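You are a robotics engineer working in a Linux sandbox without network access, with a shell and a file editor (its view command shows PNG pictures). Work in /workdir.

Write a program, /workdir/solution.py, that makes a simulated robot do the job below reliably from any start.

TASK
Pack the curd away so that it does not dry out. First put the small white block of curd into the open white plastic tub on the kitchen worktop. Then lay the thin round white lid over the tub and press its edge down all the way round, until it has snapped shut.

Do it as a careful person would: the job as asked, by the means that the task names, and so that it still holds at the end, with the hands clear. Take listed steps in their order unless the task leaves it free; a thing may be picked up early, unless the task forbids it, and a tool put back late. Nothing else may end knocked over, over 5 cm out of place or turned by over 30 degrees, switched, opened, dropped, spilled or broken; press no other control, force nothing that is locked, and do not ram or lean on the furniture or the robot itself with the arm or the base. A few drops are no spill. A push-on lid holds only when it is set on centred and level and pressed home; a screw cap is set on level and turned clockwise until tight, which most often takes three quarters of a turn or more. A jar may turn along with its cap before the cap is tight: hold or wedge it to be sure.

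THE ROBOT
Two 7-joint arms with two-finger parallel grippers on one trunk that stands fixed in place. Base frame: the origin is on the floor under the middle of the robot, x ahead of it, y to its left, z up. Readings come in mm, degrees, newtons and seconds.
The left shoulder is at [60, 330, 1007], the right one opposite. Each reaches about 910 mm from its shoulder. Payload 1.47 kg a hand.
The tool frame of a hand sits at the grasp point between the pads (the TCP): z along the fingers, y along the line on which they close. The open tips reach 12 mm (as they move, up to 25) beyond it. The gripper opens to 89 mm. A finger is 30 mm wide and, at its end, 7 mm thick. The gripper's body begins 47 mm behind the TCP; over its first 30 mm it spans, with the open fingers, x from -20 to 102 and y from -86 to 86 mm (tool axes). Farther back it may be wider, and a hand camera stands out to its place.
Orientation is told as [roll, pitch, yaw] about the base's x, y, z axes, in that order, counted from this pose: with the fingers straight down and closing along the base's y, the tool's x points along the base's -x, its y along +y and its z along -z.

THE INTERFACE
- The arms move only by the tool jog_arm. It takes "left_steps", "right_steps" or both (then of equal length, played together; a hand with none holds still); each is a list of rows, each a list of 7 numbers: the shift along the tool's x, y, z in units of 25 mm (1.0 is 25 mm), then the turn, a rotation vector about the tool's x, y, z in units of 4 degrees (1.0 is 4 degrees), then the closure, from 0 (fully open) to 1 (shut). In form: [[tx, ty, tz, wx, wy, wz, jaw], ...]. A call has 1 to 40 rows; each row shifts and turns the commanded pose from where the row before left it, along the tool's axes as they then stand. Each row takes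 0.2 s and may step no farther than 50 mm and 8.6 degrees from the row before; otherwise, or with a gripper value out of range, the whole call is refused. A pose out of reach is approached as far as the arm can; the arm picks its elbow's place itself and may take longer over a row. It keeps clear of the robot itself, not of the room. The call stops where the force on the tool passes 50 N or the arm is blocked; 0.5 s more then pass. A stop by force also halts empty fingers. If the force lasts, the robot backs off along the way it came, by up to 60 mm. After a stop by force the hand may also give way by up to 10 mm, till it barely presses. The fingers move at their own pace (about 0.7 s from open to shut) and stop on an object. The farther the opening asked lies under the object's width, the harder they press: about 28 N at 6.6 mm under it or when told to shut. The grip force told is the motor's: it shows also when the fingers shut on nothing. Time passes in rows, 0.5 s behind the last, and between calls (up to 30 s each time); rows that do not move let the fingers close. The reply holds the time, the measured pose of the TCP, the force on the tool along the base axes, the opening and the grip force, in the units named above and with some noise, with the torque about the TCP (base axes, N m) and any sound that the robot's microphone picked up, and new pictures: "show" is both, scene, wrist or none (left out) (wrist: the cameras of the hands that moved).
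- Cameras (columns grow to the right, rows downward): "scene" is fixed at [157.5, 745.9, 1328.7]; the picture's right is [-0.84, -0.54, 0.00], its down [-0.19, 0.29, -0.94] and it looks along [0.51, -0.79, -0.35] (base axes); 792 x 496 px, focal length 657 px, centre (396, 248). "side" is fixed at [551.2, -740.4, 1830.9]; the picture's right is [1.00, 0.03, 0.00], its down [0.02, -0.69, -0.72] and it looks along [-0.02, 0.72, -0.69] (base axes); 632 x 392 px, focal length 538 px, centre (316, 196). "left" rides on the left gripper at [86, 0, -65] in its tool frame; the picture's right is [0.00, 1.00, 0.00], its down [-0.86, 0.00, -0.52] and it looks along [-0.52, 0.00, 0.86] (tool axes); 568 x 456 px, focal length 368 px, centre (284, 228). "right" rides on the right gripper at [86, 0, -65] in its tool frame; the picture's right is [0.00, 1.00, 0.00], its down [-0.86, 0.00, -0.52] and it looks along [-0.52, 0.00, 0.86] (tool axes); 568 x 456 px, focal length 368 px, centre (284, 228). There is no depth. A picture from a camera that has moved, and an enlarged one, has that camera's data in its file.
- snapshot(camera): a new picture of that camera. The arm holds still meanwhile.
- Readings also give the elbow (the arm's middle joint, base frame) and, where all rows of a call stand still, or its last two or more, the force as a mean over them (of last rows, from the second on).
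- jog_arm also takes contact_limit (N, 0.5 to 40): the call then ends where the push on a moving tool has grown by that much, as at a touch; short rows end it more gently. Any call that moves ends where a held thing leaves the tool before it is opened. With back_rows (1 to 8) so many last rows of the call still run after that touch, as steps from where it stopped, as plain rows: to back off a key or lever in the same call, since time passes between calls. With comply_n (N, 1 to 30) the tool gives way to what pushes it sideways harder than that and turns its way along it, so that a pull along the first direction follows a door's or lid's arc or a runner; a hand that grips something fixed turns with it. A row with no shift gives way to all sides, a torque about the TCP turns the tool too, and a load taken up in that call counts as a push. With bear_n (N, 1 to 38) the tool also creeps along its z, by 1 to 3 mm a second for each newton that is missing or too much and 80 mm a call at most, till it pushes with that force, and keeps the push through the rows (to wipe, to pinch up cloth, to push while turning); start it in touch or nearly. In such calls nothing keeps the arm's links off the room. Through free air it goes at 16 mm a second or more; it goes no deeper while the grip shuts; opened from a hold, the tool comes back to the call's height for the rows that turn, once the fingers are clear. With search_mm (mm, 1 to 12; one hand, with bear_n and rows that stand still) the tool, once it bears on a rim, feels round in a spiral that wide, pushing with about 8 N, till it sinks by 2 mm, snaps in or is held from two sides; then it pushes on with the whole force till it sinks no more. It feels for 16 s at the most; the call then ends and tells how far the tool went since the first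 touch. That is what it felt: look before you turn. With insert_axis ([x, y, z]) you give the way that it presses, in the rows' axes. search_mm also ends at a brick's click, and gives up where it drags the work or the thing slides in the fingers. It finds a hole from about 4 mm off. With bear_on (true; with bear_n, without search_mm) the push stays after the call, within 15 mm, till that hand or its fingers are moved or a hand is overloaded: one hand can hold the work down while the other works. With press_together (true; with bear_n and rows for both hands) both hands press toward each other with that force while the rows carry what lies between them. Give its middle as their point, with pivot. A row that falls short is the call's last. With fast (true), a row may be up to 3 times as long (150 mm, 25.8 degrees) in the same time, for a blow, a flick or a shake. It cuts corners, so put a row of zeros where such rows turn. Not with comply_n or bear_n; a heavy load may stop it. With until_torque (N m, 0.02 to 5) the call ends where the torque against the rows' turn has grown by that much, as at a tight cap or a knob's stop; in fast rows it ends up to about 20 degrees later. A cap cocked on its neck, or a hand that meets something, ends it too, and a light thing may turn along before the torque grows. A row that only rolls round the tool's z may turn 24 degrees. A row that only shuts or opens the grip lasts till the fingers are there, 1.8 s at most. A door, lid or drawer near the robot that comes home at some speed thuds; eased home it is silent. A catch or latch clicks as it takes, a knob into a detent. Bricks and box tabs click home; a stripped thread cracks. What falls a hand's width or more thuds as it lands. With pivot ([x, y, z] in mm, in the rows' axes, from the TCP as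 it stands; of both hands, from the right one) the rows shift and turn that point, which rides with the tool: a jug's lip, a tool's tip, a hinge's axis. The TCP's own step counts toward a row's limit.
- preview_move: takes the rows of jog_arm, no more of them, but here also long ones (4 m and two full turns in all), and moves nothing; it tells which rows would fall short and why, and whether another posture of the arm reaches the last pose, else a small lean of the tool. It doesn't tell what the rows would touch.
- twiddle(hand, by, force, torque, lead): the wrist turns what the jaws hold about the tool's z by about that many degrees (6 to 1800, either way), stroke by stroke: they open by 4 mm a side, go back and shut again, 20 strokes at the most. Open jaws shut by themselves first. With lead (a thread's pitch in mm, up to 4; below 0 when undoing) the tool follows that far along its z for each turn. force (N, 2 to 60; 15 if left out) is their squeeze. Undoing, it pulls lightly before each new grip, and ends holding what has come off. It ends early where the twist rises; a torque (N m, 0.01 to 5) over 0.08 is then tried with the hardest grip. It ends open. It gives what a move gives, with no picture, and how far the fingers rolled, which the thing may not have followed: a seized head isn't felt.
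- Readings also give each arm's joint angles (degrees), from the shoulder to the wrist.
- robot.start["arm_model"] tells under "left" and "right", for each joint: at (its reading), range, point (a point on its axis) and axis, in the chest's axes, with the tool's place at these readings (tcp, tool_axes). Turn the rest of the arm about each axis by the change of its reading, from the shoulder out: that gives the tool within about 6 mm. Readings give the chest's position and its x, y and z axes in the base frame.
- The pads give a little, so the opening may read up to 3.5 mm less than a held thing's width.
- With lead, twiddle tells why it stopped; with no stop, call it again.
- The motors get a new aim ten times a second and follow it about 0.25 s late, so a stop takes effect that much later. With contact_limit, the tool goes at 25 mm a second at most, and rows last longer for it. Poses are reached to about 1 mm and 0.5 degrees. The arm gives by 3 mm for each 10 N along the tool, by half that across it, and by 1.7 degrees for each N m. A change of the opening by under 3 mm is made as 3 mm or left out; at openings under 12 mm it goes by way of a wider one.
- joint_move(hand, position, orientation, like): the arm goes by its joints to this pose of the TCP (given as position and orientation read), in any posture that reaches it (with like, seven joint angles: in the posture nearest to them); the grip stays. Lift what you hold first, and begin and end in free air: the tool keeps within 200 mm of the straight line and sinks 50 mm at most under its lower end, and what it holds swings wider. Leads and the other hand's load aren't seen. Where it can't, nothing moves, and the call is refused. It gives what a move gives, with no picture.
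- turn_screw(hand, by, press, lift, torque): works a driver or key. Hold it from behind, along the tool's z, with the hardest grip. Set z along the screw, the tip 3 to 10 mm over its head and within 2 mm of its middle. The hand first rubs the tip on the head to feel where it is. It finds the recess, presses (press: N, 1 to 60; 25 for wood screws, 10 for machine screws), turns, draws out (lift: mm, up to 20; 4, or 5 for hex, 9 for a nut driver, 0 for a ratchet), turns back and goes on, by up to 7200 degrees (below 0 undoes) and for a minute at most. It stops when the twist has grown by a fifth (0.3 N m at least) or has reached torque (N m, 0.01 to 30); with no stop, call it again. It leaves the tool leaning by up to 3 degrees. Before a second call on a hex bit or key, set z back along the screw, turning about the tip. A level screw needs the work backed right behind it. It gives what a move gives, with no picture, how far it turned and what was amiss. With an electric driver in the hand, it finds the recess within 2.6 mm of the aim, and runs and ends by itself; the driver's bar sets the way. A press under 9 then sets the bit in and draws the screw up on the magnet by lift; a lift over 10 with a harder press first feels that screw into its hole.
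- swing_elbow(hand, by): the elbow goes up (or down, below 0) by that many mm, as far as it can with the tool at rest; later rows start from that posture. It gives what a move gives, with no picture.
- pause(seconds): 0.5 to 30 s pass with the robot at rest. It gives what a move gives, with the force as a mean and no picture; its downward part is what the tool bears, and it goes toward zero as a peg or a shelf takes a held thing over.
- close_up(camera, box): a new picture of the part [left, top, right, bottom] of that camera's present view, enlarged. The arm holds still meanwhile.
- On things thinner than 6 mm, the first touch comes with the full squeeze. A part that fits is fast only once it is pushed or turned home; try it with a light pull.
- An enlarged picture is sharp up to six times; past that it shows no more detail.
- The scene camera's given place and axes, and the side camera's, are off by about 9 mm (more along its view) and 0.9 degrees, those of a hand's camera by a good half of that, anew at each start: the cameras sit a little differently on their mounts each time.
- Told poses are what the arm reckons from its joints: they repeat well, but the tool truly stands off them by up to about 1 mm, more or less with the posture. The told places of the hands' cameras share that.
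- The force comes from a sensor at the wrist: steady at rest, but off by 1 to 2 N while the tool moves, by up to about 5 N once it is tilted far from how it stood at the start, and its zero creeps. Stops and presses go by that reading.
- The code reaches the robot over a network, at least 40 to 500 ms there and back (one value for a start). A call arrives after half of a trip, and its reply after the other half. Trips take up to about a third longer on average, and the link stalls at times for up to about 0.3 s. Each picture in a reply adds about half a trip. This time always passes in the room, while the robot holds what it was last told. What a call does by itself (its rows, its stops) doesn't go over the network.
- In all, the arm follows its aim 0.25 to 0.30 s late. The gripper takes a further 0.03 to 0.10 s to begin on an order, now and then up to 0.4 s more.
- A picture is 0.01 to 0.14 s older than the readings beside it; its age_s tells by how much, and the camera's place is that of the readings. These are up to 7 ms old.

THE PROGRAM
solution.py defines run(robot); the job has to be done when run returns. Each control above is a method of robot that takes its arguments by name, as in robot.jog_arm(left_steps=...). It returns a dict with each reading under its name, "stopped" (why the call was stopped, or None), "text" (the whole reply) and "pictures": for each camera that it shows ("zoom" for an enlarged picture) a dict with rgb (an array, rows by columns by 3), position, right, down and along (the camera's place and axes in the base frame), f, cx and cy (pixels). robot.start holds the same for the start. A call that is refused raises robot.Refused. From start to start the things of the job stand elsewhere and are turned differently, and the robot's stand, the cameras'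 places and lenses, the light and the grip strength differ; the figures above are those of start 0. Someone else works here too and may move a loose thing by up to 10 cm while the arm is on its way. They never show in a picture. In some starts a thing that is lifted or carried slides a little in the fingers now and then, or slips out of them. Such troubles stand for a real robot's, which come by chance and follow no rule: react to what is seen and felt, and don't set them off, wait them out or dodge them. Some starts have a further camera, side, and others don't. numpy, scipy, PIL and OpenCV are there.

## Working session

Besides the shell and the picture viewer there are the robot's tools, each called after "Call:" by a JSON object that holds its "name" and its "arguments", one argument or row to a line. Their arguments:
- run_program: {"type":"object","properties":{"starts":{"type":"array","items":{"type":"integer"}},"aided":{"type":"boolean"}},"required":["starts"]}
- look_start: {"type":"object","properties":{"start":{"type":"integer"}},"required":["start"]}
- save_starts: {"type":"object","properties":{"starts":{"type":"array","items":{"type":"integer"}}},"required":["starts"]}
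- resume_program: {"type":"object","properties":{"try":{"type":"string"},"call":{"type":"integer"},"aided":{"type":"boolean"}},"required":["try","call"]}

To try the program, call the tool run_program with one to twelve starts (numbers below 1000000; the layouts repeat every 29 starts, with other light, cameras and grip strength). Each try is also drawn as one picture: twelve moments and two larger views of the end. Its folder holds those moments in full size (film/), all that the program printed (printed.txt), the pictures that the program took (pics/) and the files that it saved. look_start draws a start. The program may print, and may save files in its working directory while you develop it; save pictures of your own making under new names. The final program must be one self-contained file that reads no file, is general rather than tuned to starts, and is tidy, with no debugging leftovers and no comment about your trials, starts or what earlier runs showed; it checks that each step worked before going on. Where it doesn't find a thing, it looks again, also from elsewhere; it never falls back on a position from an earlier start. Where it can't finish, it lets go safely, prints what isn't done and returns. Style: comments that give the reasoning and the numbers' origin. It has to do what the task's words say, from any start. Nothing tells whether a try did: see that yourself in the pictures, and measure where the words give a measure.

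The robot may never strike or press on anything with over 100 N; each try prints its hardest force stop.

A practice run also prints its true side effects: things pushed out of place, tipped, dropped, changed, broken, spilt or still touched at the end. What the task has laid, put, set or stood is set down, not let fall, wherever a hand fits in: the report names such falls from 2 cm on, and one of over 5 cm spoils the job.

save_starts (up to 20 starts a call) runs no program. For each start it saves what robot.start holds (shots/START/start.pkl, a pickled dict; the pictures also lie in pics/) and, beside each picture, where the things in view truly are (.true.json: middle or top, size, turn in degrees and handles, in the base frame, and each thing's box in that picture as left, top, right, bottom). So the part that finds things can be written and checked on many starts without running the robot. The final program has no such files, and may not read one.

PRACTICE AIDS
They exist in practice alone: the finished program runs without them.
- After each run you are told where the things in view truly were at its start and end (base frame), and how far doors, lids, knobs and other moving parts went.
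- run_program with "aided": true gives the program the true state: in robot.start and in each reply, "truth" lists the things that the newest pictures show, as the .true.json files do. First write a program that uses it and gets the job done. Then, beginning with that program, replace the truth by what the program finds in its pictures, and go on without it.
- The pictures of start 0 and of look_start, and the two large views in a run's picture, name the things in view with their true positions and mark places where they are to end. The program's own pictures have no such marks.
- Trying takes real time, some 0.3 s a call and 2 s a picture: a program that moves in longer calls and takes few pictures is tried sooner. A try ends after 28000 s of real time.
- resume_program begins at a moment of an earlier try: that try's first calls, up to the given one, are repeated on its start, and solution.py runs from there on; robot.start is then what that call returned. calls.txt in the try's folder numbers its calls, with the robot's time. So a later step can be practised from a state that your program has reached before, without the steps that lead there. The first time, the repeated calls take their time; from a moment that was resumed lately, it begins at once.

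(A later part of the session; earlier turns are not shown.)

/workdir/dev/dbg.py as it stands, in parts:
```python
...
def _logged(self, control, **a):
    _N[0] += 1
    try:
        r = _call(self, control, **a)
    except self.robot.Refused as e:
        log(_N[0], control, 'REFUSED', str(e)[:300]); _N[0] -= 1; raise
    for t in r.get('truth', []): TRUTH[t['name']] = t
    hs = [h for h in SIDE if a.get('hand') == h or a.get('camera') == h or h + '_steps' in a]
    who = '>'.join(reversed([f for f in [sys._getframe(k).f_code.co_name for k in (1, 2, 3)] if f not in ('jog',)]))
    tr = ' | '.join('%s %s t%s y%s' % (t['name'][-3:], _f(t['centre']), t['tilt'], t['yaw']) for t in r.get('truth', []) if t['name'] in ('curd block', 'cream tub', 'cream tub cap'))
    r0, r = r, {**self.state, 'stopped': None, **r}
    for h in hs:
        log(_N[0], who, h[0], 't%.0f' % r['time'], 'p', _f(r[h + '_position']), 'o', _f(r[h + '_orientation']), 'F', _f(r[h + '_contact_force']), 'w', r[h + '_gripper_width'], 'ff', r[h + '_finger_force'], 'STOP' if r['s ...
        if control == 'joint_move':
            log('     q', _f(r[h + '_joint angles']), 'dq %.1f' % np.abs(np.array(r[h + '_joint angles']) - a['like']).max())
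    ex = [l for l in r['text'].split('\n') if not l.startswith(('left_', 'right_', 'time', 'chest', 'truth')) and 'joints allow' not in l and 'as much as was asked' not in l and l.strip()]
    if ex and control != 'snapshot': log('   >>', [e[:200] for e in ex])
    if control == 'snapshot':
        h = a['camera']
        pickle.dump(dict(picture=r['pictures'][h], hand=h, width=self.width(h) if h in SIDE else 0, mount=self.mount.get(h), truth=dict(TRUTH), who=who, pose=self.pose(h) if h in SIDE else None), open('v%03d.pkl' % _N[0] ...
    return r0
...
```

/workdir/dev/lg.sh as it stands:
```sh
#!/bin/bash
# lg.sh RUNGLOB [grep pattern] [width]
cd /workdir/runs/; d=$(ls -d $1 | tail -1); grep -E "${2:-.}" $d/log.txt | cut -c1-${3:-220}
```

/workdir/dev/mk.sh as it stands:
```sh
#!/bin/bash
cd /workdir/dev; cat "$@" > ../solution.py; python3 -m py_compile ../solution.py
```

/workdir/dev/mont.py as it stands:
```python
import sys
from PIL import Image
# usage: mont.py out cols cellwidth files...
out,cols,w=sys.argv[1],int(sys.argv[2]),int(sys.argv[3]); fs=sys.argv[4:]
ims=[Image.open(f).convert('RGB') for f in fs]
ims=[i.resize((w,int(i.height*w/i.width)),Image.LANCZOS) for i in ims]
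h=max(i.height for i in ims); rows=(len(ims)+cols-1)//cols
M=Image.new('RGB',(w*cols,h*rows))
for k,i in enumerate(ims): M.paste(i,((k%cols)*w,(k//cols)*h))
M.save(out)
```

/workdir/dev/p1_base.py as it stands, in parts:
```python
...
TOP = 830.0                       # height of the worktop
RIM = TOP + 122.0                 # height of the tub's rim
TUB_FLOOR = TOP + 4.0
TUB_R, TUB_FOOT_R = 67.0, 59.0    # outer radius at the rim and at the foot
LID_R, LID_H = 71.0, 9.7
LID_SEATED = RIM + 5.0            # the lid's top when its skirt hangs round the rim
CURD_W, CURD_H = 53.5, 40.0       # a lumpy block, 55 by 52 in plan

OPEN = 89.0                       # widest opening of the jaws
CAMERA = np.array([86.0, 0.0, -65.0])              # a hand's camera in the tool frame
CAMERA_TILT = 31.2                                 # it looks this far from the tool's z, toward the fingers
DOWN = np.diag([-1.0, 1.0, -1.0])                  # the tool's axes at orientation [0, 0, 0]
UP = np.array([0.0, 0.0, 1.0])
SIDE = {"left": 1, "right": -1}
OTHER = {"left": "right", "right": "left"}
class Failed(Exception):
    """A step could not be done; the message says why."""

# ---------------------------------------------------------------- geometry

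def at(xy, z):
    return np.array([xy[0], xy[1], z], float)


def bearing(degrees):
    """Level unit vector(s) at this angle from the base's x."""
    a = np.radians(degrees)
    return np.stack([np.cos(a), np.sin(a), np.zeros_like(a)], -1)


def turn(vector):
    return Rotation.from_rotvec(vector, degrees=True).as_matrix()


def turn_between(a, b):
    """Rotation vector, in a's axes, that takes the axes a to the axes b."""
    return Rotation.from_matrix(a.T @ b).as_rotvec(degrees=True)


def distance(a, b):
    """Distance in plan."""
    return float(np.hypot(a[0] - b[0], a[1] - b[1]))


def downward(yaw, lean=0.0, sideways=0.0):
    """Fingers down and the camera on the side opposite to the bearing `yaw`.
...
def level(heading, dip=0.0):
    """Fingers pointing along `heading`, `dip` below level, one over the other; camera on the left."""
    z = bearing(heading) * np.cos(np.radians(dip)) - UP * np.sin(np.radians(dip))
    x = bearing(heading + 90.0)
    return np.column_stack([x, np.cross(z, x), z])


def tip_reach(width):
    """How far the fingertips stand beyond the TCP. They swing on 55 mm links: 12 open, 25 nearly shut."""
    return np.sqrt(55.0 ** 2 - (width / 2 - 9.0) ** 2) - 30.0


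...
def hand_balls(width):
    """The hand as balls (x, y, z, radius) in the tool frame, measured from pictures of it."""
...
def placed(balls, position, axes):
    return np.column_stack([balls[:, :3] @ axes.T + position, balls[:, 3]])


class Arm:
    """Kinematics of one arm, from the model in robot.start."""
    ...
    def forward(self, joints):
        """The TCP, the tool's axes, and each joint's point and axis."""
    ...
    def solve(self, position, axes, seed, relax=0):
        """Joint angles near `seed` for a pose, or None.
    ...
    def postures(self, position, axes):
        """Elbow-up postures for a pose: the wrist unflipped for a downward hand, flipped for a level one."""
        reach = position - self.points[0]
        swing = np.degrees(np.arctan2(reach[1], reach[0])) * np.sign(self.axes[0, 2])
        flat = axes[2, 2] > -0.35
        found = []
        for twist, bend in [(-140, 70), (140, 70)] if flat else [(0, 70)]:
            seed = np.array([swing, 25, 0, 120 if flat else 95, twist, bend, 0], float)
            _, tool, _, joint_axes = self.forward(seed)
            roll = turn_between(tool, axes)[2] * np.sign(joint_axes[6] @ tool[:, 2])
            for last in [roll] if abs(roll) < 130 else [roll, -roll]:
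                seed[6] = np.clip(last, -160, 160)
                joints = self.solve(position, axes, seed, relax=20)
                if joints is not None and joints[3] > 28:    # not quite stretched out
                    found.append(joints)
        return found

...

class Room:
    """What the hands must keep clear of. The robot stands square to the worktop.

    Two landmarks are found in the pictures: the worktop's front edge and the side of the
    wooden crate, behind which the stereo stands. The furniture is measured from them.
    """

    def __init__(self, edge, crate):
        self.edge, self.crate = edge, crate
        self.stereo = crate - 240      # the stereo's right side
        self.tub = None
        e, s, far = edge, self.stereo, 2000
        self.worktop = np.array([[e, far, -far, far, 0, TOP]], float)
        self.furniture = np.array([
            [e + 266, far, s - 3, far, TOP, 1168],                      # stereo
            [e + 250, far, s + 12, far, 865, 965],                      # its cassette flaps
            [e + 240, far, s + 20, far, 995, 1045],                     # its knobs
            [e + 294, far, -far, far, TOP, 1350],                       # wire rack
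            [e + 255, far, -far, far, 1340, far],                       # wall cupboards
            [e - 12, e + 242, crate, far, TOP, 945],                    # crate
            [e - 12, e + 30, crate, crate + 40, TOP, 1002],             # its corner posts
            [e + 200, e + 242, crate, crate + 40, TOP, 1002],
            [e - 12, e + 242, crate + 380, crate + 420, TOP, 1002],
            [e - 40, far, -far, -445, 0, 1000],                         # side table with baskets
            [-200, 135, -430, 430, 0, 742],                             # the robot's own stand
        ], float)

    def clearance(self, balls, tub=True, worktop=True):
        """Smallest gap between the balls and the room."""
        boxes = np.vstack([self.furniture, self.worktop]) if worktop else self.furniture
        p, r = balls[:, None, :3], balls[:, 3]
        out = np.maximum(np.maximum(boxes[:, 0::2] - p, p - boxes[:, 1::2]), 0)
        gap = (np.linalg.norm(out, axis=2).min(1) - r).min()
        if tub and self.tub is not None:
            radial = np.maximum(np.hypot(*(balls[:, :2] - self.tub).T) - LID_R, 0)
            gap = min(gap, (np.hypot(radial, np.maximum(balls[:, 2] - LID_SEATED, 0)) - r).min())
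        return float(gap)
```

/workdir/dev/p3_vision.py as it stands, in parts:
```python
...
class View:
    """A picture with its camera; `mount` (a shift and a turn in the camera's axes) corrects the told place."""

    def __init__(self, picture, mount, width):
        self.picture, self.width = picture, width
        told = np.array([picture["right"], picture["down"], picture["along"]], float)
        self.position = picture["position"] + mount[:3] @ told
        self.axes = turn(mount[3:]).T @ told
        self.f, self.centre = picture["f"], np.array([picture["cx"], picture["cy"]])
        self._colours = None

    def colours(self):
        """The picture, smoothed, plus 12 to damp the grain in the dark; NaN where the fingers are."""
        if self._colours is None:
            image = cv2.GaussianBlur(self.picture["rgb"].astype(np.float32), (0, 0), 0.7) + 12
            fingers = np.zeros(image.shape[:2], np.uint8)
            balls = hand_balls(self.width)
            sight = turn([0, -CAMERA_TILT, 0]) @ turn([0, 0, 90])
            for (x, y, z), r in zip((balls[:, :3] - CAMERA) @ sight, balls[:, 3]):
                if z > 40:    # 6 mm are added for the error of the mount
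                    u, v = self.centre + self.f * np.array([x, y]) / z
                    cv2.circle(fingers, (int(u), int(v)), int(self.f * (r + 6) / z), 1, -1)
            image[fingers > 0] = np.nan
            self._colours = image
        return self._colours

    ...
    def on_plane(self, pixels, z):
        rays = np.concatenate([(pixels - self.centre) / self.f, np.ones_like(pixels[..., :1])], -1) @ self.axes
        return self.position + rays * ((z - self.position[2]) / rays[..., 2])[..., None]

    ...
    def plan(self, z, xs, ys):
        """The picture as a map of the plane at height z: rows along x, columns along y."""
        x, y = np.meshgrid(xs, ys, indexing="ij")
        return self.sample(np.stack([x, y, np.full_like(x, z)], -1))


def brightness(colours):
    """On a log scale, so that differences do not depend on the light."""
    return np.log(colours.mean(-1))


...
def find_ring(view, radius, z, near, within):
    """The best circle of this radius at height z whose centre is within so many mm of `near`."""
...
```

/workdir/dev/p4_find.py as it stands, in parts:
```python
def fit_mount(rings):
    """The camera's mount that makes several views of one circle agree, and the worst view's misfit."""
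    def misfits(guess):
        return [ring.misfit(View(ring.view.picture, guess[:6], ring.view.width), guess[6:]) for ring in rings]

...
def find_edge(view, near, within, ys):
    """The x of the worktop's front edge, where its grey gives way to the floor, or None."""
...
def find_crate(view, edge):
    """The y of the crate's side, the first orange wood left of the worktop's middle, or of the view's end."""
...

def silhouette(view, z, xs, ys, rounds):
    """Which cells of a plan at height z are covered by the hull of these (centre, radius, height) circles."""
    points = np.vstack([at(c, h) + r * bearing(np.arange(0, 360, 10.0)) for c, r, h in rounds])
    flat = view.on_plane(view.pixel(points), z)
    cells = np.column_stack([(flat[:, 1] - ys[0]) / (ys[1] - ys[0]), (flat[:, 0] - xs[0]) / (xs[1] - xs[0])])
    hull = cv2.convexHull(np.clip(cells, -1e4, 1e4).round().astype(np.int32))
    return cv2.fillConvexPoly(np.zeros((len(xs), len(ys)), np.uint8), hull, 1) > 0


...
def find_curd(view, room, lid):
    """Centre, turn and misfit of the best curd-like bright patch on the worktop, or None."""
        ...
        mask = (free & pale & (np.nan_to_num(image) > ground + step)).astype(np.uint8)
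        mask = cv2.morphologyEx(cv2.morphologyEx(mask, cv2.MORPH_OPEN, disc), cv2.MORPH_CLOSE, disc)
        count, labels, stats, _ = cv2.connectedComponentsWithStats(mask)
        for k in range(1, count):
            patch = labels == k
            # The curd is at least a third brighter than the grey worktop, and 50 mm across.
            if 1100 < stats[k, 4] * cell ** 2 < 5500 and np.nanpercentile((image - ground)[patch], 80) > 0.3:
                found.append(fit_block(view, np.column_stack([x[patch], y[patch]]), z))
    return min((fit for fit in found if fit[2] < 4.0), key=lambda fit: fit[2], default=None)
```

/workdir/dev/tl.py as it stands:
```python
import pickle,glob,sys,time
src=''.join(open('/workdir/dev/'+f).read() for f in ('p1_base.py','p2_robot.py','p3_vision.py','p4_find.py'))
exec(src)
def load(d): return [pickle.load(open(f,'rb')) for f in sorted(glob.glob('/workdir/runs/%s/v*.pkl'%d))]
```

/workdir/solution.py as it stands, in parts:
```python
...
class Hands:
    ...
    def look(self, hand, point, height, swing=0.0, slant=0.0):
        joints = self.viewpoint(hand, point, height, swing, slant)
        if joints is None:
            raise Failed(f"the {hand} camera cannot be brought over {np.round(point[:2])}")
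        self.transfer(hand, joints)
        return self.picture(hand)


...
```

```bash
cd /workdir/dev; python3 - <<'E'
s=open('p1_base.py').read()
a=s.index('class Room:')
s=s[:a]+'''class Room:
    """What the hands must keep clear of. The robot stands square to the worktop.

    Three landmarks are found in the pictures: the worktop's front edge, the seam between its
    two slabs (the wire rack is fixed to the right one) and the side of the wooden crate (the
    stereo stands behind it). The furniture is measured from them.
    """

    def __init__(self, edge, crate, seam=None):
        self.edge, self.crate = edge, crate
        self.stereo = crate - 240                               # the stereo's right side
        self.end = -415.0 if seam is None else seam - 615       # the worktop's right end
        self.tub = None
        e, s, far = edge, self.stereo, 2000
        rack = far if seam is None else seam - 113
        self.worktop = np.array([[e - 3, far, -far, far, 0, TOP]], float)
        self.furniture = np.array([
            [e + 264, far, s - 3, far, TOP, 1168],                      # stereo
            [e + 248, far, s + 12, far, 865, 965],                      # its cassette flaps
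            [e + 238, far, s + 20, far, 995, 1045],                     # its knobs
            [e + 320, far, s, far, 1168, 1340],                         # what stands on it
            [e + 292, far, -far, rack, TOP, 1350],                      # wire rack
            [e + 255, far, -far, far, 1340, far],                       # wall cupboards
            [e - 14, e + 240, crate, far, TOP, 945],                    # crate
            [e - 14, e + 30, crate, crate + 40, TOP, 1002],             # its corner posts
            [e + 198, e + 240, crate, crate + 40, TOP, 1002],
            [e - 14, e + 240, crate + 380, crate + 420, TOP, 1002],
            [e - 40, far, -far, self.end - 30, 0, 1000],                # side table with baskets
            [-200, 135, -430, 430, 0, 742],                             # the robot's own stand
        ], float)

    def clearance(self, balls, tub=True, worktop=True):
        """Smallest gap between the balls and the room."""
        boxes = np.vstack([self.furniture, self.worktop]) if worktop else self.furniture
        p, r = balls[:, None, :3], balls[:, 3]
        out = np.maximum(np.maximum(boxes[:, 0::2] - p, p - boxes[:, 1::2]), 0)
        gap = (np.linalg.norm(out, axis=2).min(1) - r).min()
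        if tub and self.tub is not None:
            radial = np.maximum(np.hypot(*(balls[:, :2] - self.tub).T) - LID_R, 0)
            gap = min(gap, (np.hypot(radial, np.maximum(balls[:, 2] - LID_SEATED, 0)) - r).min())
        return float(gap)


def wall_gap(balls):
    """Smallest gap between the balls and the wall of the open tub, with its axis at x = y = 0."""
    heights = np.minimum(balls[:, 2], RIM)
    wall = np.interp(heights, [TOP, RIM], [TUB_FOOT_R, TUB_R]) - 1.5
    return float((np.hypot(np.hypot(*balls[:, :2].T) - wall, balls[:, 2] - heights) - balls[:, 3]).min())


'''
open('p1_base.py','w').write(s)

s=open('p4_find.py').read()
s=s.replace('''def silhouette(''','''def find_seam(views, edge, crate):
    """The y of the groove that runs from the worktop's edge to the wall, or None."""
    xs, ys = np.arange(edge + 10, edge + 260, 4.0), np.arange(-200.0, crate - 30, 0.5)
    scores = []
    for view in views:
        image = brightness(view.plan(TOP, xs, ys))
        groove = np.nan_to_num(np.minimum(np.roll(image, 6, 1), np.roll(image, -6, 1)) - image)
        scores.append((cv2.dilate(groove, np.ones((1, 5), np.uint8)) > 0.04).mean(0))
    score = np.max(scores, 0)
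    return float(ys[score.argmax()]) if score.max() > 0.35 else None


def silhouette(''')
s=s.replace("View(ring.view.picture, guess[:6], ring.view.width)","ring.view.remounted(guess[:6])")
s=s.replace("if fit[2] < 4.0","if fit[2] < 5.0")
open('p4_find.py','w').write(s)

s=open('p3_vision.py').read()
s=s.replace('''    def __init__(self, picture, mount, width):
        self.picture, self.width = picture, width
''','''    def __init__(self, picture, mount, hand):
        self.picture, self.hand = picture, hand    # `hand`: the balls of the hand and its load
''')
s=s.replace('''            balls = hand_balls(self.width)
''','').replace("zip((balls[:, :3] - CAMERA) @ sight, balls[:, 3])","zip((self.hand[:, :3] - CAMERA) @ sight, self.hand[:, 3])")
s=s.replace('''    def colours(self):''','''    def remounted(self, mount):
        return View(self.picture, mount, self.hand)

    def colours(self):''')
open('p3_vision.py','w').write(s)
E
cat > p2_robot.py <<'E'
# ---------------------------------------------------------------- moving

class Hands:
    """The robot's controls as moves to poses, with the latest readings."""

    def __init__(self, robot):
        self.robot = robot
        self.state = dict(robot.start)
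        self.arms = {hand: Arm(robot.start, hand) for hand in SIDE}
        self.asked = {hand: OPEN for hand in SIDE}                # the opening last asked for
        self.load = {hand: np.zeros((0, 4)) for hand in SIDE}     # what it holds, as balls in the tool frame
        self.mount = {hand: np.zeros(6) for hand in SIDE}         # correction of its camera
        self.room = Room(edge=500.0, crate=200.0)                 # on the safe side, until it is seen
        self.snapped = False

    def call(self, control, **arguments):
        reply = getattr(self.robot, control)(**arguments)
        self.state.update(reply)
        self.snapped |= any(line.startswith("heard") and "snap" in line
                            for line in reply["text"].splitlines())
        return reply

    def pose(self, hand):
        angles = self.state[hand + "_orientation"]
        return (np.array(self.state[hand + "_position"], float),
                Rotation.from_euler("xyz", angles, degrees=True).as_matrix() @ DOWN)

    def joints(self, hand):
        return np.array(self.state[hand + "_joint angles"], float)

    def width(self, hand):
        return self.state[hand + "_gripper_width"]

    def squeeze(self, hand):
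        return self.state[hand + "_finger_force"]

    def shape(self, hand):
        return np.vstack([hand_balls(self.width(hand)), self.load[hand]])

    def closure(self, hand):
        return float(np.clip(1 - self.asked[hand] / OPEN, 0, 1))

    def grip(self, hand, width):
        if abs(width - self.asked[hand]) > 1:
            self.asked[hand] = width
            self.call("jog_arm", **{hand + "_steps": [[0.0] * 6 + [self.closure(hand)]] * 3})

    def line(self, hand, position, axes=None, step=25.0, **options):
        """Straight to a pose, `step` mm a row. True if the move was stopped on the way."""
        start, now = self.pose(hand)
        spin = np.zeros(3) if axes is None else turn_between(now, axes)
        count = int(np.clip(np.ceil(max(np.linalg.norm(position - start) / step,
                                        np.linalg.norm(spin) / 6.0)), 1, 39))
        rows = []
        for _ in range(count):
            shift = now.T @ (position - start) / count
            rows.append([*map(float, shift / 25), *map(float, spin / count / 4), self.closure(hand)])
            now = now @ turn(spin / count)
        rows.append([0.0] * 6 + [self.closure(hand)])
        return bool(self.call("jog_arm", **{hand + "_steps": rows}, **options)["stopped"])

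    def move(self, hand, position, axes=None, step=25.0, within=3.0):
        """A straight move through free air, which has to arrive."""
        for _ in range(3):
            if self.line(hand, position, axes, step):
                break
            if np.linalg.norm(self.pose(hand)[0] - position) < within:
                return
        raise Failed(f"the {hand} hand did not get where it was sent")

    def shift(self, hand, by, step=15.0, **options):
        return self.line(hand, self.pose(hand)[0] + by, step=step, **options)

    def gap(self, hand, joints, shape=None, **what):
        """Smallest gap between the room and the arm with its hand, in this posture."""
        arm = self.arms[hand]
        shape = self.shape(hand) if shape is None else shape
        return min(self.room.clearance(placed(shape, *arm.forward(joints)[:2]), **what),
                   self.room.clearance(arm.balls(joints)))

    def posture(self, hand, position, axes, margin=20.0, shape=None):
        """The posture with the highest elbow that keeps `margin` from the room, or None."""
        arm = self.arms[hand]
        shape = self.shape(hand) if shape is None else shape
        if self.room.clearance(placed(shape, position, axes)) <= margin:
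            return None
        free = [q for q in arm.postures(position, axes) if self.gap(hand, q, shape) > margin]
        return max(free, key=lambda q: arm.forward(q)[2][3, 2], default=None)

    def sweep(self, hand, joints, positions, shape=None, **what):
        """Smallest gap while the tool goes from this posture straight through the positions; -1 if it cannot."""
        arm = self.arms[hand]
        start, axes = arm.forward(joints)[:2]
        least = np.inf
        for end in positions:
            for position in np.linspace(start, end, int(np.linalg.norm(end - start) / 20) + 2)[1:]:
                joints = arm.solve(position, axes, joints)
                if joints is None or joints[3] < STRETCHED:
                    return -1.0
                least = min(least, self.gap(hand, joints, shape, **what))
            start = end
        return least

    def transfer(self, hand, joints):
        """To a posture in free air, by the joints; by way of a higher or nearer place if need be."""
        arm = self.arms[hand]

        def detours(q):
            position, axes = arm.forward(q)[:2]
            for x, z in ((self.room.edge + 130, 1070), (self.room.edge - 60, 1130)):
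                aside = arm.solve(np.array([min(position[0], x), position[1], max(position[2], z)]), axes, q)
                if aside is not None:
                    yield [aside]

        def free(a, b):
            least = min(20.0, self.gap(hand, a) - 2, self.gap(hand, b) - 2)
            return all(self.gap(hand, q) > least for q in np.linspace(a, b, 25))

        ways = itertools.product([[], *detours(self.joints(hand))], [[], *detours(joints)])
        for route in sorted((first + last + [joints] for first, last in ways), key=len):
            if not all(map(free, [self.joints(hand)] + route, route)):
                continue
            try:
                for q in route:
                    position, axes = arm.forward(q)[:2]
                    angles = Rotation.from_matrix(axes @ DOWN).as_euler("xyz", degrees=True)
                    if self.call("joint_move", hand=hand, position=position.tolist(),
                                 orientation=angles.tolist(), like=q.tolist())["stopped"]:
                        raise Failed(f"the {hand} arm was stopped on its way")
                return
            except self.robot.Refused:
                continue
        raise Failed(f"no free way for the {hand} arm")

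    def park(self, hand):
        """Out of the other hand's way, beside the robot and short of the worktop."""
        position = np.array([400.0, 450.0 * SIDE[hand], 1190.0])
        if np.linalg.norm(self.pose(hand)[0] - position) > 20:
            self.transfer(hand, self.arms[hand].postures(position, downward(180, -20))[0])

    def picture(self, hand):
        return View(self.call("snapshot", camera=hand)["pictures"][hand], self.mount[hand], self.shape(hand))

    def azimuth(self, hand, point):
        reach = point[:2] - self.arms[hand].points[1, :2]
        return float(np.degrees(np.arctan2(reach[1], reach[0])))

    def look(self, hand, point, height=280.0, swing=0.0, slant=0.0):
        """A picture of `point` from `height` above it.

        The camera leans back by `slant`, or as much more as the room and the reach demand;
        `swing` turns the hand about the line of sight.
        """
        for more, higher in itertools.product((0, 8, 16, 24, 32, 40), (0, 70)):
            for toward in (self.azimuth(hand, point), 0.0):
                tip = turn(-(slant + more) * bearing(toward + 90))
                axes = tip @ downward(180 + toward + swing, -CAMERA_TILT)
                joints = self.posture(hand, point + (height + higher) * tip @ UP - axes @ CAMERA, axes)
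                if joints is not None:
                    self.transfer(hand, joints)
                    return self.picture(hand)
        raise Failed(f"the {hand} camera cannot be brought over {np.round(point[:2])}")


E
sed -i 's/if joints is not None and joints\[3\] > 28:    # not quite stretched out/if joints is not None and joints[3] > STRETCHED + 6:/' p1_base.py
sed -i 's|^DOWN = np.diag|STRETCHED = 22.0                                   # the elbow'"'"'s reading when the arm is nearly straight\nDOWN = np.diag|' p1_base.py
cat > p5_job.py <<'E'
# ---------------------------------------------------------------- the job

class Job(Hands):
    """The steps of the job, with what is known about the things."""

    def __init__(self, robot):
        super().__init__(robot)
        self.lid = self.curd = None    # where they last lay on the worktop

    # ---- finding things

    def survey(self):
        """Find the furniture and the things, and correct the cameras' mounts."""
        views = {}
        for hand in ("right", "left"):    # high over the worktop's front, the camera straight down
            position = np.array([590.0, 190.0 * SIDE[hand], 1130.0])
            self.transfer(hand, self.arms[hand].postures(position, downward(180, -CAMERA_TILT))[0])
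            views[hand] = self.picture(hand)
        self.map_room(views)
        middle = np.array([self.room.edge + 150, 0.0])
        for view in views.values():
            tub = find_ring(view, TUB_R, RIM, middle, 400)
            lid = find_ring(view, LID_R, TOP + LID_H, middle, 450)
            self.room.tub = tub.centre if tub.share > 0.5 else self.room.tub
            self.lid = lid.centre if lid.share > 0.5 else self.lid
        curd = find_curd(views["left"], self.room, self.lid)
        self.curd = None if curd is None else curd[0]
        self.calibrate("right", self.locate_lid, LID_R, TOP + LID_H)
        self.calibrate("left", self.locate_tub, TUB_R, RIM)
        self.map_room({hand: view.remounted(self.mount[hand]) for hand, view in views.items()})

    def map_room(self, views):
        edges = [find_edge(view, 545.0, 120.0, view.position[1] + np.arange(-200, 200, 4.0))
                 for view in views.values()]
        edges = [edge for edge in edges if edge is not None]
        if not edges:
            raise Failed("the worktop's edge is not to be seen")
        edge, tub = float(np.mean(edges)), self.room.tub
        crate = find_crate(views["left"], edge)
        self.room = Room(edge, crate, find_seam(views.values(), edge, crate))
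        self.room.tub = tub

    def calibrate(self, hand, locate, radius, z):
        """Fit the camera's mount to four views of one circle; again if the thing moved between them."""
        for _ in range(3):
            rings = [locate(hand)]
            centre = at(rings[0].centre, z)
            for swing, slant in ((-50, 8), (50, 8), (0, 22)):
                rings.append(find_ring(self.look(hand, centre, 280.0, swing, slant), radius, z, centre, 25))
            if min(ring.share for ring in rings) > 0.6:
                mount, misfit = fit_mount(rings)
                if misfit < 0.9:
                    self.mount[hand] = mount
                    return
        raise Failed(f"the {hand} camera's views do not agree")

    def locate(self, hand, what, last, z, find):
        """Look at a thing where it last was, else search the worktop; ends with the camera over it.

        `find(view)` gives the thing's place and a description of it, or None.
        """
        self.park(OTHER[hand])
        room = self.room
        ys = np.arange(room.end + 160, room.crate, 170.0)[::-SIDE[hand]]
        places = [((room.edge + x, y), 380.0 - (z - TOP) / 2) for x in (140, 260) for y in ys]
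        if last is not None:
            places = [(last, 280.0), (last, 380.0)] + places
        for place, height in places:
            try:
                for _ in range(3):
                    found = find(self.look(hand, at(place, z), height))
                    if found is None:
                        break
                    if distance(found[0], place) < 30 and height == 280.0:
                        return found[1]
                    place, height = found[0], 280.0
            except OutOfReach:
                continue
        raise Failed(f"the {what} is not to be found")

    def locate_ring(self, hand, what, last, radius, z):
        def find(view):
            ring = find_ring(view, radius, z, view.on_plane(view.centre, z), 260)
            return (ring.centre, ring) if ring.share > 0.55 else None
        return self.locate(hand, what, last, z, find)

    def locate_tub(self, hand):
        ring = self.locate_ring(hand, "tub", self.room.tub, TUB_R, RIM)
        self.room.tub = ring.centre
        return ring

    def locate_lid(self, hand):
        ring = self.locate_ring(hand, "lid", self.lid, LID_R, TOP + LID_H)
        self.lid = ring.centre
        return ring

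    def locate_curd(self, hand):
        """Notes the curd's place and gives its turn."""
        def find(view):
            found = find_curd(view, self.room, self.lid)
            return None if found is None else (found[0], found)
        self.curd, yaw, _ = self.locate(hand, "curd", self.curd, TOP + CURD_H / 2, find)
        return yaw

    # ---- the curd

    def plan_grasp(self, hand, yaw):
        """Opening, posture before the grasp, grasp pose and the place to lift to, square to the curd's faces."""
        best = None
        for lean, quarter, opening in itertools.product(range(-32, 33, 8), range(4), (82.0, 70.0)):
            axes = downward(yaw + 90 * quarter, lean)
            # The pads' ends lie 8 mm either side of this point, on the upper part of the curd's faces.
            grasp = at(self.curd, TOP + CURD_H - OVERLAP / 2) - axes[:, 2] * (tip_reach(46) - OVERLAP / 2)
            shape = hand_balls(opening)
            before = self.posture(hand, grasp - 65 * axes[:, 2], axes, 6.0, shape)
            if before is None:
                continue
            gap = self.sweep(hand, before, [grasp], shape, worktop=False)
            if gap < 3:
                continue
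            start, holding = self.arms[hand].solve(grasp, axes, before), self.holding_curd(grasp, axes)
            for back in (0, 50, 100):
                lifted = np.array([grasp[0] - back, grasp[1], grasp[2] + CARRY - TOP])
                way = [grasp + 15 * UP, lifted]
                least = min(gap, self.sweep(hand, start, way, np.vstack([hand_balls(46), holding]), worktop=False))
                # Upright is best for the tub; room to spare counts up to 20 mm.
                cost = 0.5 * abs(lean) - min(least, 20) + (opening < 80) * 4 + back / 25 + self.strain(hand, start)
                if least > 3 and (best is None or cost < best[0]):
                    best = cost, opening, before, grasp, axes, lifted - grasp
        if best is None:
            raise Failed("the curd lies where no grasp fits")
        return best[1:]

    def holding_curd(self, position, axes):
        """The curd as balls in the frame of a tool that has this pose."""
        centre = axes.T @ (at(self.curd, TOP + CURD_H / 2) - position)
        across = np.cross(axes.T @ UP, [0, 1, 0])
        return np.array([[*(centre + a * across + [0, b, 0]), CURD_H / 2] for a in (-8, 8) for b in (-8, 8)])

    def strain(self, hand, joints):
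        """A cost for postures near a joint's end or at full stretch, where the arm would swing its elbow about."""
        arm = self.arms[hand]
        spare = min((joints - arm.low).min(), (arm.high - joints).min())
        return 0.5 * max(30 - spare, 0) + 0.3 * max(50 - joints[3], 0)

    def take_curd(self, hand):
        yaw = self.locate_curd(hand)
        opening, before, grasp, axes, lift = self.plan_grasp(hand, yaw)
        self.grip(hand, opening)
        self.transfer(hand, before)
        seen = find_curd(self.picture(hand), self.room, self.lid)
        if seen is None or distance(seen[0], self.curd) > 10:
            raise Failed("the curd is no longer where it was")
        change = (seen[0] - self.curd) / 2    # the mean of the two views
        self.curd, grasp = self.curd + change, grasp + at(change, 0)
        self.move(hand, grasp - 35 * axes[:, 2], axes)
        if self.line(hand, grasp, axes, step=5.0, contact_limit=4.0):
            raise Failed("the fingers met something beside the curd")
        # The curd dents from 7 N on and weighs 1.3 N: close in the smallest steps to 4 or 5 N.
        self.grip(hand, 64.0)
        while self.squeeze(hand) < 3.9:
            before = self.squeeze(hand)
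            if self.asked[hand] < 28:
                raise Failed("the fingers closed on nothing")
            self.grip(hand, self.asked[hand] - 3.05)
            if 2 * self.squeeze(hand) - before > 6.3:
                break
        self.load[hand] = self.holding_curd(*self.pose(hand))
        self.move(hand, grasp + 15 * UP, step=5.0)
        self.move(hand, grasp + lift, step=15.0)

    def plan_drop(self, hand):
        """Posture over the tub and pose inside it, for the least fall with the curd about level."""
        now = self.pose(hand)[1]
        held_yaw = np.degrees(np.arctan2(-now[0, 1], now[1, 1]))
        held_lean = np.degrees(np.arcsin(now[:, 2] @ bearing(held_yaw)))
        curd = self.load[hand]
        shape = np.vstack([hand_balls(self.width(hand) + 9), curd])
        options = []
        for lean, aside in itertools.product(range(-32, 33, 4), (-16, -8, 0, 8, 16)):
            axes = downward(0, lean)
            balls = placed(curd, 0, axes)
            position = at([aside, 0] - balls[:, :2].mean(0), RIM + 60)
            while wall_gap(placed(shape, position - UP, axes)) > 2 and position[2] > TOP + 40:
                position -= UP
            fall = position[2] + (balls[:, 2] - balls[:, 3]).min() - TUB_FLOOR
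            for change in range(-180, 180, 20):
                cost = fall + 0.3 * abs(lean - held_lean) + 0.02 * abs(change) + 0.05 * abs(aside)
                options.append((cost, fall, held_yaw + change, lean, position))
        best = None
        for cost, fall, yaw, lean, position in sorted(options, key=lambda option: option[0]):
            if best is not None and cost > best[0] or fall > 60:
                continue
            axes, inside = downward(yaw, lean), at(self.room.tub, 0) + turn(UP * yaw) @ position
            over = self.posture(hand, inside + (CARRY - TUB_FLOOR - fall) * UP, axes, 8.0, shape)
            if over is not None and self.sweep(hand, over, [inside], shape, tub=False) > 6:
                cost += self.strain(hand, over)
                if best is None or cost < best[0]:
                    best = cost, over, inside, axes
        if best is None:
            raise Failed("the tub stands where the hand does not fit")
        return best[1:]

    def lower_curd(self, hand):
        for _ in range(4):
            over, inside, axes = self.plan_drop(hand)
            self.transfer(hand, over)
            ring = find_ring(self.picture(hand), TUB_R, RIM, self.room.tub, 15)
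            if ring.share > 0.3 and distance(ring.centre, self.room.tub) < 8:
                break
            self.locate_tub(hand)
        else:
            raise Failed("the tub does not stay where it was seen")
        if self.squeeze(hand) < 1:
            raise Failed("the curd slipped out of the fingers")
        inside = inside + at(ring.centre - self.room.tub, 0)
        self.room.tub, top = ring.centre, at(inside, self.pose(hand)[0][2])
        self.move(hand, top, axes)
        self.move(hand, inside + 20 * UP, axes, step=12.0)
        self.line(hand, inside, axes, step=4.0, contact_limit=3.0)
        # The hand is too wide to reach the floor: opened step by step, it lets the curd slide down the pads.
        for _ in range(3):
            self.grip(hand, self.asked[hand] + 3.05)
        self.load[hand] = np.zeros((0, 4))
        self.move(hand, top, step=15.0)
        self.grip(hand, OPEN)


E
python3 - <<'E'
s=open('/workdir/dev/p1_base.py').read()
s=s.replace('''

# ---------------------------------------------------------------- geometry''','''

class OutOfReach(Failed):
    """A camera cannot be brought to a place."""


# ---------------------------------------------------------------- geometry''')
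s=s.replace('''
OPEN = 89.0 ''','''
OVERLAP = 16.0                    # how far the fingertips reach down the curd's faces
CARRY = RIM + 35.0                # height of the underside of what is carried over the tub

OPEN = 89.0 ''')
open('/workdir/dev/p1_base.py','w').write(s)
s=open('/workdir/dev/p2_robot.py').read()
s=s.replace('raise Failed(f"the {hand} camera cannot','raise OutOfReach(f"the {hand} camera cannot')
open('/workdir/dev/p2_robot.py','w').write(s)
s=open('/workdir/dev/dbg.py').read()
s=s.replace("width=self.width(h) if h in SIDE else 0,","shape=self.shape(h), room=(self.room.edge,self.room.crate,self.room.end,self.room.tub), lid=self.lid, curd=self.curd,")
open('/workdir/dev/dbg.py','w').write(s)
E
cat > e11.py <<'E'
def run(robot):
    b = Job(robot)
    b.survey()
    print('room', b.room.edge, b.room.crate, b.room.end + 615, 'mounts', np.round(b.mount['left'], 1), np.round(b.mount['right'], 1))
    b.locate_tub('left')
    t = _time.time(); b.take_curd('left'); b.lower_curd('left')
    b.locate_tub('left')
E
./mk.sh p1_base.py p2_robot.py p3_vision.py p4_find.py p5_job.py dbg.py e11.py
```

```text
(no output)
```

Call:
{"name": "run_program", "arguments": {
  "starts": [5,20],
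  "aided": true
}}

```text
start 5: the program crashed; ended at 43 s after 30 calls; force stops 0; side effects: none; picture: runs/014_start5/film.png
truly, at the start (base frame, mm): curd block middle [820.0, 85.0, 850.0], turned -23.0 degrees; cream tub middle [575.0, 26.0, 891.0], turned 180.0 degrees
truly, at the end (base frame, mm): curd block middle [820.0, 85.0, 850.0], turned -23.0 degrees; cream tub middle [575.0, 26.0, 891.0], turned 180.0 degrees; stereo tuning knob middle [777.0, 189.0, 1020.0], turned to 0.0 degrees (shut 0.0, open 270.0); far cassette flap middle [781.0, 219.0, 911.0], turned to -0.0 degrees (shut 0.0, open 38.0); stereo volume knob middle [778.0, 284.0, 1020.0], turned to 0.0 degrees (shut 0.0, open 240.0); stereo middle [919.0, 284.0, 998.0], turned -90.0 degrees; near cassette flap middle [781.0, 349.0, 911.0], turned to -0.0 degrees (shut 0.0, open 38.0); stereo power knob middle [777.0, 379.0, 1020.0], turned to 0.0 degrees (shut 0.0, open 70.0); middle kitchen drawer middle [708.0, 110.0, 725.0], slid to 0.0 (shut 0.0, open 343.0); cream tub cap middle [630.0, -200.0, 835.0], turned 180.0 degrees
truly, parts that move: stereo tuning knob turns from 0 (shut) to 270 (open) degrees: 0 at the start, 0 to 0 on the way, 0 at the end; far kitchen drawer slides from 0 (shut) to 343 (open) mm: 0 at the start, 0 to 0 on the way, 0 at the end; stereo volume knob turns from 0 (shut) to 240 (open) degrees: 0 at the start, 0 to 0 on the way, 0 at the end; stereo power knob turns from 0 (shut) to 70 (open) degrees: 0 at the start, 0 to 0 on the way, 0 at the end; far cassette flap turns from 0 (shut) to 38 (open) degrees: -0 at the start, -0 to -0 on the way, -0 at the end; near cassette flap turns from 0 (shut) to 38 (open) degrees: -0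 at the start, -0 to -0 on the way, -0 at the end; middle kitchen drawer slides from 0 (shut) to 343 (open) mm: 0 at the start, 0 to 0 on the way, 0 at the end
room 524.0 382.0 98.5 mounts [-2.  -1.8  4.5  0.2 -0.1 -0. ] [ 3.4 -0.7 11.8  0.   0.2 -0. ]
Traceback (most recent call last):
  File "solution.py", line 923, in run
    t = _time.time(); b.take_curd('left'); b.lower_curd('left')
                      ~~~~~~~~~~~^^^^^^^^
  File "solution.py", line 806, in take_curd
    opening, before, grasp, axes, lift = self.plan_grasp(hand, yaw)
                                         ~~~~~~~~~~~~~~~^^^^^^^^^^^
  File "solution.py", line 789, in plan_grasp
    raise Failed("the curd lies where no grasp fits")
<run_path>.Failed: the curd lies where no grasp fits

start 20: the program ran to its end; ended at 97 s after 58 calls; force stops 0; side effects: none; picture: runs/014_start20/film.png
truly, at the start (base frame, mm): curd block middle [707.0, 321.0, 850.0], turned 149.0 degrees; cream tub middle [821.0, 145.0, 891.0], turned -117.0 degrees
truly, at the end (base frame, mm): curd block middle [808.0, 151.0, 854.0], turned -102.0 degrees; cheese tub top [821.0, 145.0, 834.0], turned -117.0 degrees; cream tub middle [821.0, 145.0, 891.0], turned -117.0 degrees; stereo tuning knob middle [827.0, 301.0, 1020.0], turned to 0.0 degrees (shut 0.0, open 270.0); stereo volume knob middle [827.0, 396.0, 1020.0], turned to 0.0 degrees (shut 0.0, open 240.0); far cassette flap middle [831.0, 331.0, 911.0], turned to -0.0 degrees (shut 0.0, open 38.0); stereo middle [969.0, 396.0, 998.0], turned -90.0 degrees; glue bottle middle [930.0, 446.0, 1215.0], turned 180.0 degrees; stereo power knob middle [827.0, 491.0, 1020.0], turned to 0.0 degrees (shut 0.0, open 70.0); near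 cassette flap middle [831.0, 461.0, 911.0], turned to -0.0 degrees (shut 0.0, open 38.0); cream tub cap middle [680.0, -100.0, 835.0], turned 180.0 degrees; middle kitchen drawer middle [757.0, 210.0, 725.0], slid to 0.0 (shut 0.0, open 343.0)
truly, parts that move: far kitchen drawer slides from 0 (shut) to 343 (open) mm: 0 at the start, 0 to 0 on the way, 0 at the end; stereo tuning knob turns from 0 (shut) to 270 (open) degrees: 0 at the start, 0 to 0 on the way, 0 at the end; stereo volume knob turns from 0 (shut) to 240 (open) degrees: 0 at the start, 0 to 0 on the way, 0 at the end; far cassette flap turns from 0 (shut) to 38 (open) degrees: -0 at the start, -0 to -0 on the way, -0 at the end; stereo power knob turns from 0 (shut) to 70 (open) degrees: 0 at the start, 0 to 0 on the way, 0 at the end; near cassette flap turns from 0 (shut) to 38 (open) degrees: -0 at the start, -0 to -0 on the way, -0 at the end; middle kitchen drawer slides from 0 (shut) to 343 (open) mm: 0 at the start, 0 to 0 on the way, 0 at the end; near kitchen drawer slides from 0 (shut) to 343 (open) mm: 0 at the start, 0 to 0 on the way, 0 at the end
room 575.75 494.0 203.0 mounts [-0.3  3.   6.7 -0.2 -0.  -0. ] [ 0.4  0.  -3.1 -0.1  0.   0. ]
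```

```bash
cd /workdir/dev; ./lg.sh 014_start20 . 190 | grep -v '^     q' | sed -n '29,70p' | sed 's/<module>>//; s/ | cap.*//'; cd ../runs;  python3 ../dev/mont.py /tmp/m.png 3 568 $(ls 014_start20/pics/*.png | tail -4) 014_start20/film/$(ls 014_start20/film | sed -n 11p) 014_start20/film/$(ls 014_start20/film | sed -n 9p)
```

```text
29 locate>look>transfer l t45 p 669.3,326.4,1029.5 o -0.1,31.2,179.5 F -0.1,-1.6,-0.3 w 88.8 ff 0.1  | ock 707.0,321.0,850.0 t0 y149.0 | tub 821.0,145.0,891.0 t0 y-117.0
30 locate>look>picture l t45 p 669.3,326.4,1029.5 o -0.1,31.2,179.5 F -0.1,-1.6,-0.3 w 88.8 ff 0.1  | ock 707.0,321.0,850.0 t0 y149.0 | tub 821.0,145.0,891.0 t0 y-117.0
31 run>take_curd>grip l t48 p 669.6,326.1,1029.5 o -0.1,31.1,179.5 F 0.0,-1.7,-0.5 w 81.9 ff 0.1  | ock 707.0,321.0,850.0 t0 y149.0 | tub 821.0,145.0,891.0 t0 y-117.0
32 run>take_curd>transfer l t51 p 702.5,320.4,941.7 o 0.1,-0.1,65.9 F -0.3,-0.1,0.0 w 81.9 ff 0.0  | ock 707.0,321.0,850.0 t0 y149.0 | tub 821.0,145.0,891.0 t0 y-117.0
33 run>take_curd>picture l t51 p 702.5,320.4,941.7 o 0.1,-0.1,65.9 F -0.3,-0.1,0.0 w 81.9 ff 0.0  | ock 707.0,321.0,850.0 t0 y149.0 | tub 821.0,145.0,891.0 t0 y-117.0
34 take_curd>move>line l t53 p 701.7,322.3,913.0 o 0.1,-0.1,66.0 F -0.2,-0.3,-0.2 w 81.9 ff 0.0  | ock 707.0,321.0,850.0 t0 y149.0 | tub 821.0,145.0,891.0 t0 y-117.0
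35 run>take_curd>line l t55 p 701.9,320.9,876.3 o 0.1,-0.1,65.9 F -0.5,-0.2,-0.3 w 81.9 ff 0.0  | ock 707.0,321.0,850.0 t0 y149.0 | tub 821.0,145.0,891.0 t0 y-117.0
36 run>take_curd>grip l t57 p 702.0,321.0,876.5 o 0.0,0.4,65.9 F -0.2,-0.3,-0.1 w 64.0 ff 0.0  | ock 707.0,321.0,850.0 t0 y149.0 | tub 821.0,145.0,891.0 t0 y-117.0
37 run>take_curd>grip l t58 p 702.1,321.0,876.6 o 0.0,0.4,65.9 F 0.1,-0.4,0.2 w 60.8 ff 0.2  | ock 706.0,321.0,850.0 t0 y149.0 | tub 821.0,145.0,891.0 t0 y-117.0
38 run>take_curd>grip l t60 p 702.1,321.0,876.6 o 0.0,0.4,65.9 F -0.3,-0.3,0.0 w 57.9 ff 0.1  | ock 705.0,322.0,850.0 t0 y150.0 | tub 821.0,145.0,891.0 t0 y-117.0
39 run>take_curd>grip l t61 p 702.1,320.9,876.7 o 0.0,0.4,65.9 F -0.1,-0.3,0.0 w 55.2 ff 0.2  | ock 704.0,322.0,850.0 t0 y151.0 | tub 821.0,145.0,891.0 t0 y-117.0
40 run>take_curd>grip l t62 p 702.3,321.0,876.0 o -0.1,0.4,65.9 F 0.1,-0.5,0.1 w 51.5 ff 0.1 STOP | ock 703.0,322.0,850.0 t0 y151.0 | tub 821.0,145.0,891.0 t0 y-117.0
   >> ['stopped in row 3 (left hand): the held thing left the tool; the commanded pose is now the measured one']
41 run>take_curd>grip l t64 p 702.3,321.0,876.2 o -0.1,0.3,65.9 F -0.5,-0.2,0.3 w 49.6 ff 0.7  | ock 703.0,322.0,850.0 t0 y151.0 | tub 821.0,145.0,891.0 t0 y-117.0
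42 run>take_curd>grip l t66 p 702.4,321.0,876.5 o -0.1,0.3,66.0 F -0.3,-0.3,0.5 w 46.7 ff 2.5  | ock 703.0,322.0,850.0 t0 y151.0 | tub 821.0,145.0,891.0 t0 y-117.0
43 run>take_curd>grip l t67 p 702.4,321.0,876.6 o -0.1,0.3,66.0 F -0.1,-0.4,2.1 w 45.1 ff 4.5  | ock 703.0,322.0,850.0 t0 y151.0 | tub 821.0,145.0,891.0 t0 y-117.0
44 take_curd>move>line l t69 p 701.8,320.8,891.7 o -0.1,0.3,66.0 F -0.4,-0.1,-1.2 w 44.8 ff 4.5  | ock 702.0,322.0,865.0 t0 y151.0 | tub 821.0,145.0,891.0 t0 y-117.0
45 take_curd>move>line l t72 p 702.4,321.6,1033.6 o -0.1,0.3,65.9 F -0.4,-0.1,-1.3 w 44.8 ff 4.6  | ock 703.0,324.0,1005.0 t8 y151.0 | tub 821.0,145.0,891.0 t0 y-117.0
46 run>lower_curd>transfer l t80 p 705.4,146.7,1070.1 o -0.1,27.9,165.8 F -0.2,-1.9,-1.6 w 44.8 ff 4.2  | ock 716.0,144.0,1042.0 t10 y-109.0 | tub 821.0,145.0,891.0 t0 y-117.0
47 run>lower_curd>transfer l t82 p 816.2,146.5,1033.8 o 0.0,27.8,165.8 F 0.1,-2.2,-2.0 w 44.8 ff 4.0  | ock 826.0,144.0,1004.0 t5 y-109.0 | tub 821.0,145.0,891.0 t0 y-117.0
48 run>lower_curd>picture l t82 p 816.2,146.5,1033.8 o 0.0,27.8,165.8 F 0.1,-2.2,-2.0 w 44.8 ff 4.0  | ock 826.0,144.0,1004.0 t5 y-109.0 | tub 821.0,145.0,891.0 t0 y-117.0
49 lower_curd>move>line l t83 p 816.1,145.5,1034.4 o 0.0,28.3,165.8 F 0.2,-2.0,-1.9 w 44.8 ff 3.8  | ock 827.0,143.0,1005.0 t6 y-109.0 | tub 821.0,145.0,891.0 t0 y-117.0
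50 lower_curd>move>line l t86 p 816.2,145.6,943.0 o -0.1,27.9,166.3 F 0.0,-1.9,-1.7 w 44.8 ff 4.7  | ock 826.0,143.0,912.0 t3 y-109.0 | tub 821.0,145.0,891.0 t0 y-117.0
51 run>lower_curd>line l t88 p 816.6,145.5,923.9 o -0.1,27.9,165.8 F 0.2,-1.8,-1.6 w 44.8 ff 4.8  | ock 826.0,143.0,893.0 t3 y-109.0 | tub 821.0,145.0,891.0 t0 y-117.0
52 run>lower_curd>grip l t89 p 816.7,145.5,924.2 o -0.1,28.0,165.8 F 0.1,-1.8,-1.9 w 44.8 ff 4.3  | ock 826.0,143.0,893.0 t3 y-109.0 | tub 821.0,145.0,891.0 t0 y-117.0
53 run>lower_curd>grip l t90 p 816.8,145.8,924.6 o 0.0,28.0,165.8 F 0.4,-1.9,-0.1 w 48.8 ff 0.1  | ock 808.0,152.0,854.0 t0 y-102.0 | tub 821.0,145.0,891.0 t0 y-117.0
54 run>lower_curd>grip l t91 p 816.8,145.8,924.8 o 0.0,27.9,165.8 F 0.4,-1.9,-0.1 w 51.5 ff 0.0  | ock 808.0,151.0,854.0 t0 y-102.0 | tub 821.0,145.0,891.0 t0 y-117.0
55 lower_curd>move>line l t94 p 815.5,146.0,1033.8 o 0.0,28.0,165.8 F 0.2,-1.8,-0.3 w 51.5 ff 0.1  | ock 808.0,151.0,854.0 t0 y-102.0 | tub 821.0,145.0,891.0 t0 y-117.0
56 run>lower_curd>grip l t96 p 815.4,146.0,1033.9 o 0.0,27.9,165.8 F 0.3,-2.0,-0.8 w 88.8 ff 0.0  | ock 808.0,151.0,854.0 t0 y-102.0 | tub 821.0,145.0,891.0 t0 y-117.0
57 locate>look>transfer l t97 p 780.9,153.8,1131.4 o 0.3,31.2,166.4 F -0.5,-1.8,-0.9 w 88.8 ff 0.1  | ock 808.0,151.0,854.0 t0 y-102.0 | tub 821.0,145.0,891.0 t0 y-117.0
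58 locate>look>picture l t97 p 780.9,153.8,1131.4 o 0.3,31.2,166.4 F -0.5,-1.8,-0.9 w 88.8 ff 0.1  | ock 808.0,151.0,854.0 t0 y-102.0 | tub 821.0,145.0,891.0 t0 y-117.0
```

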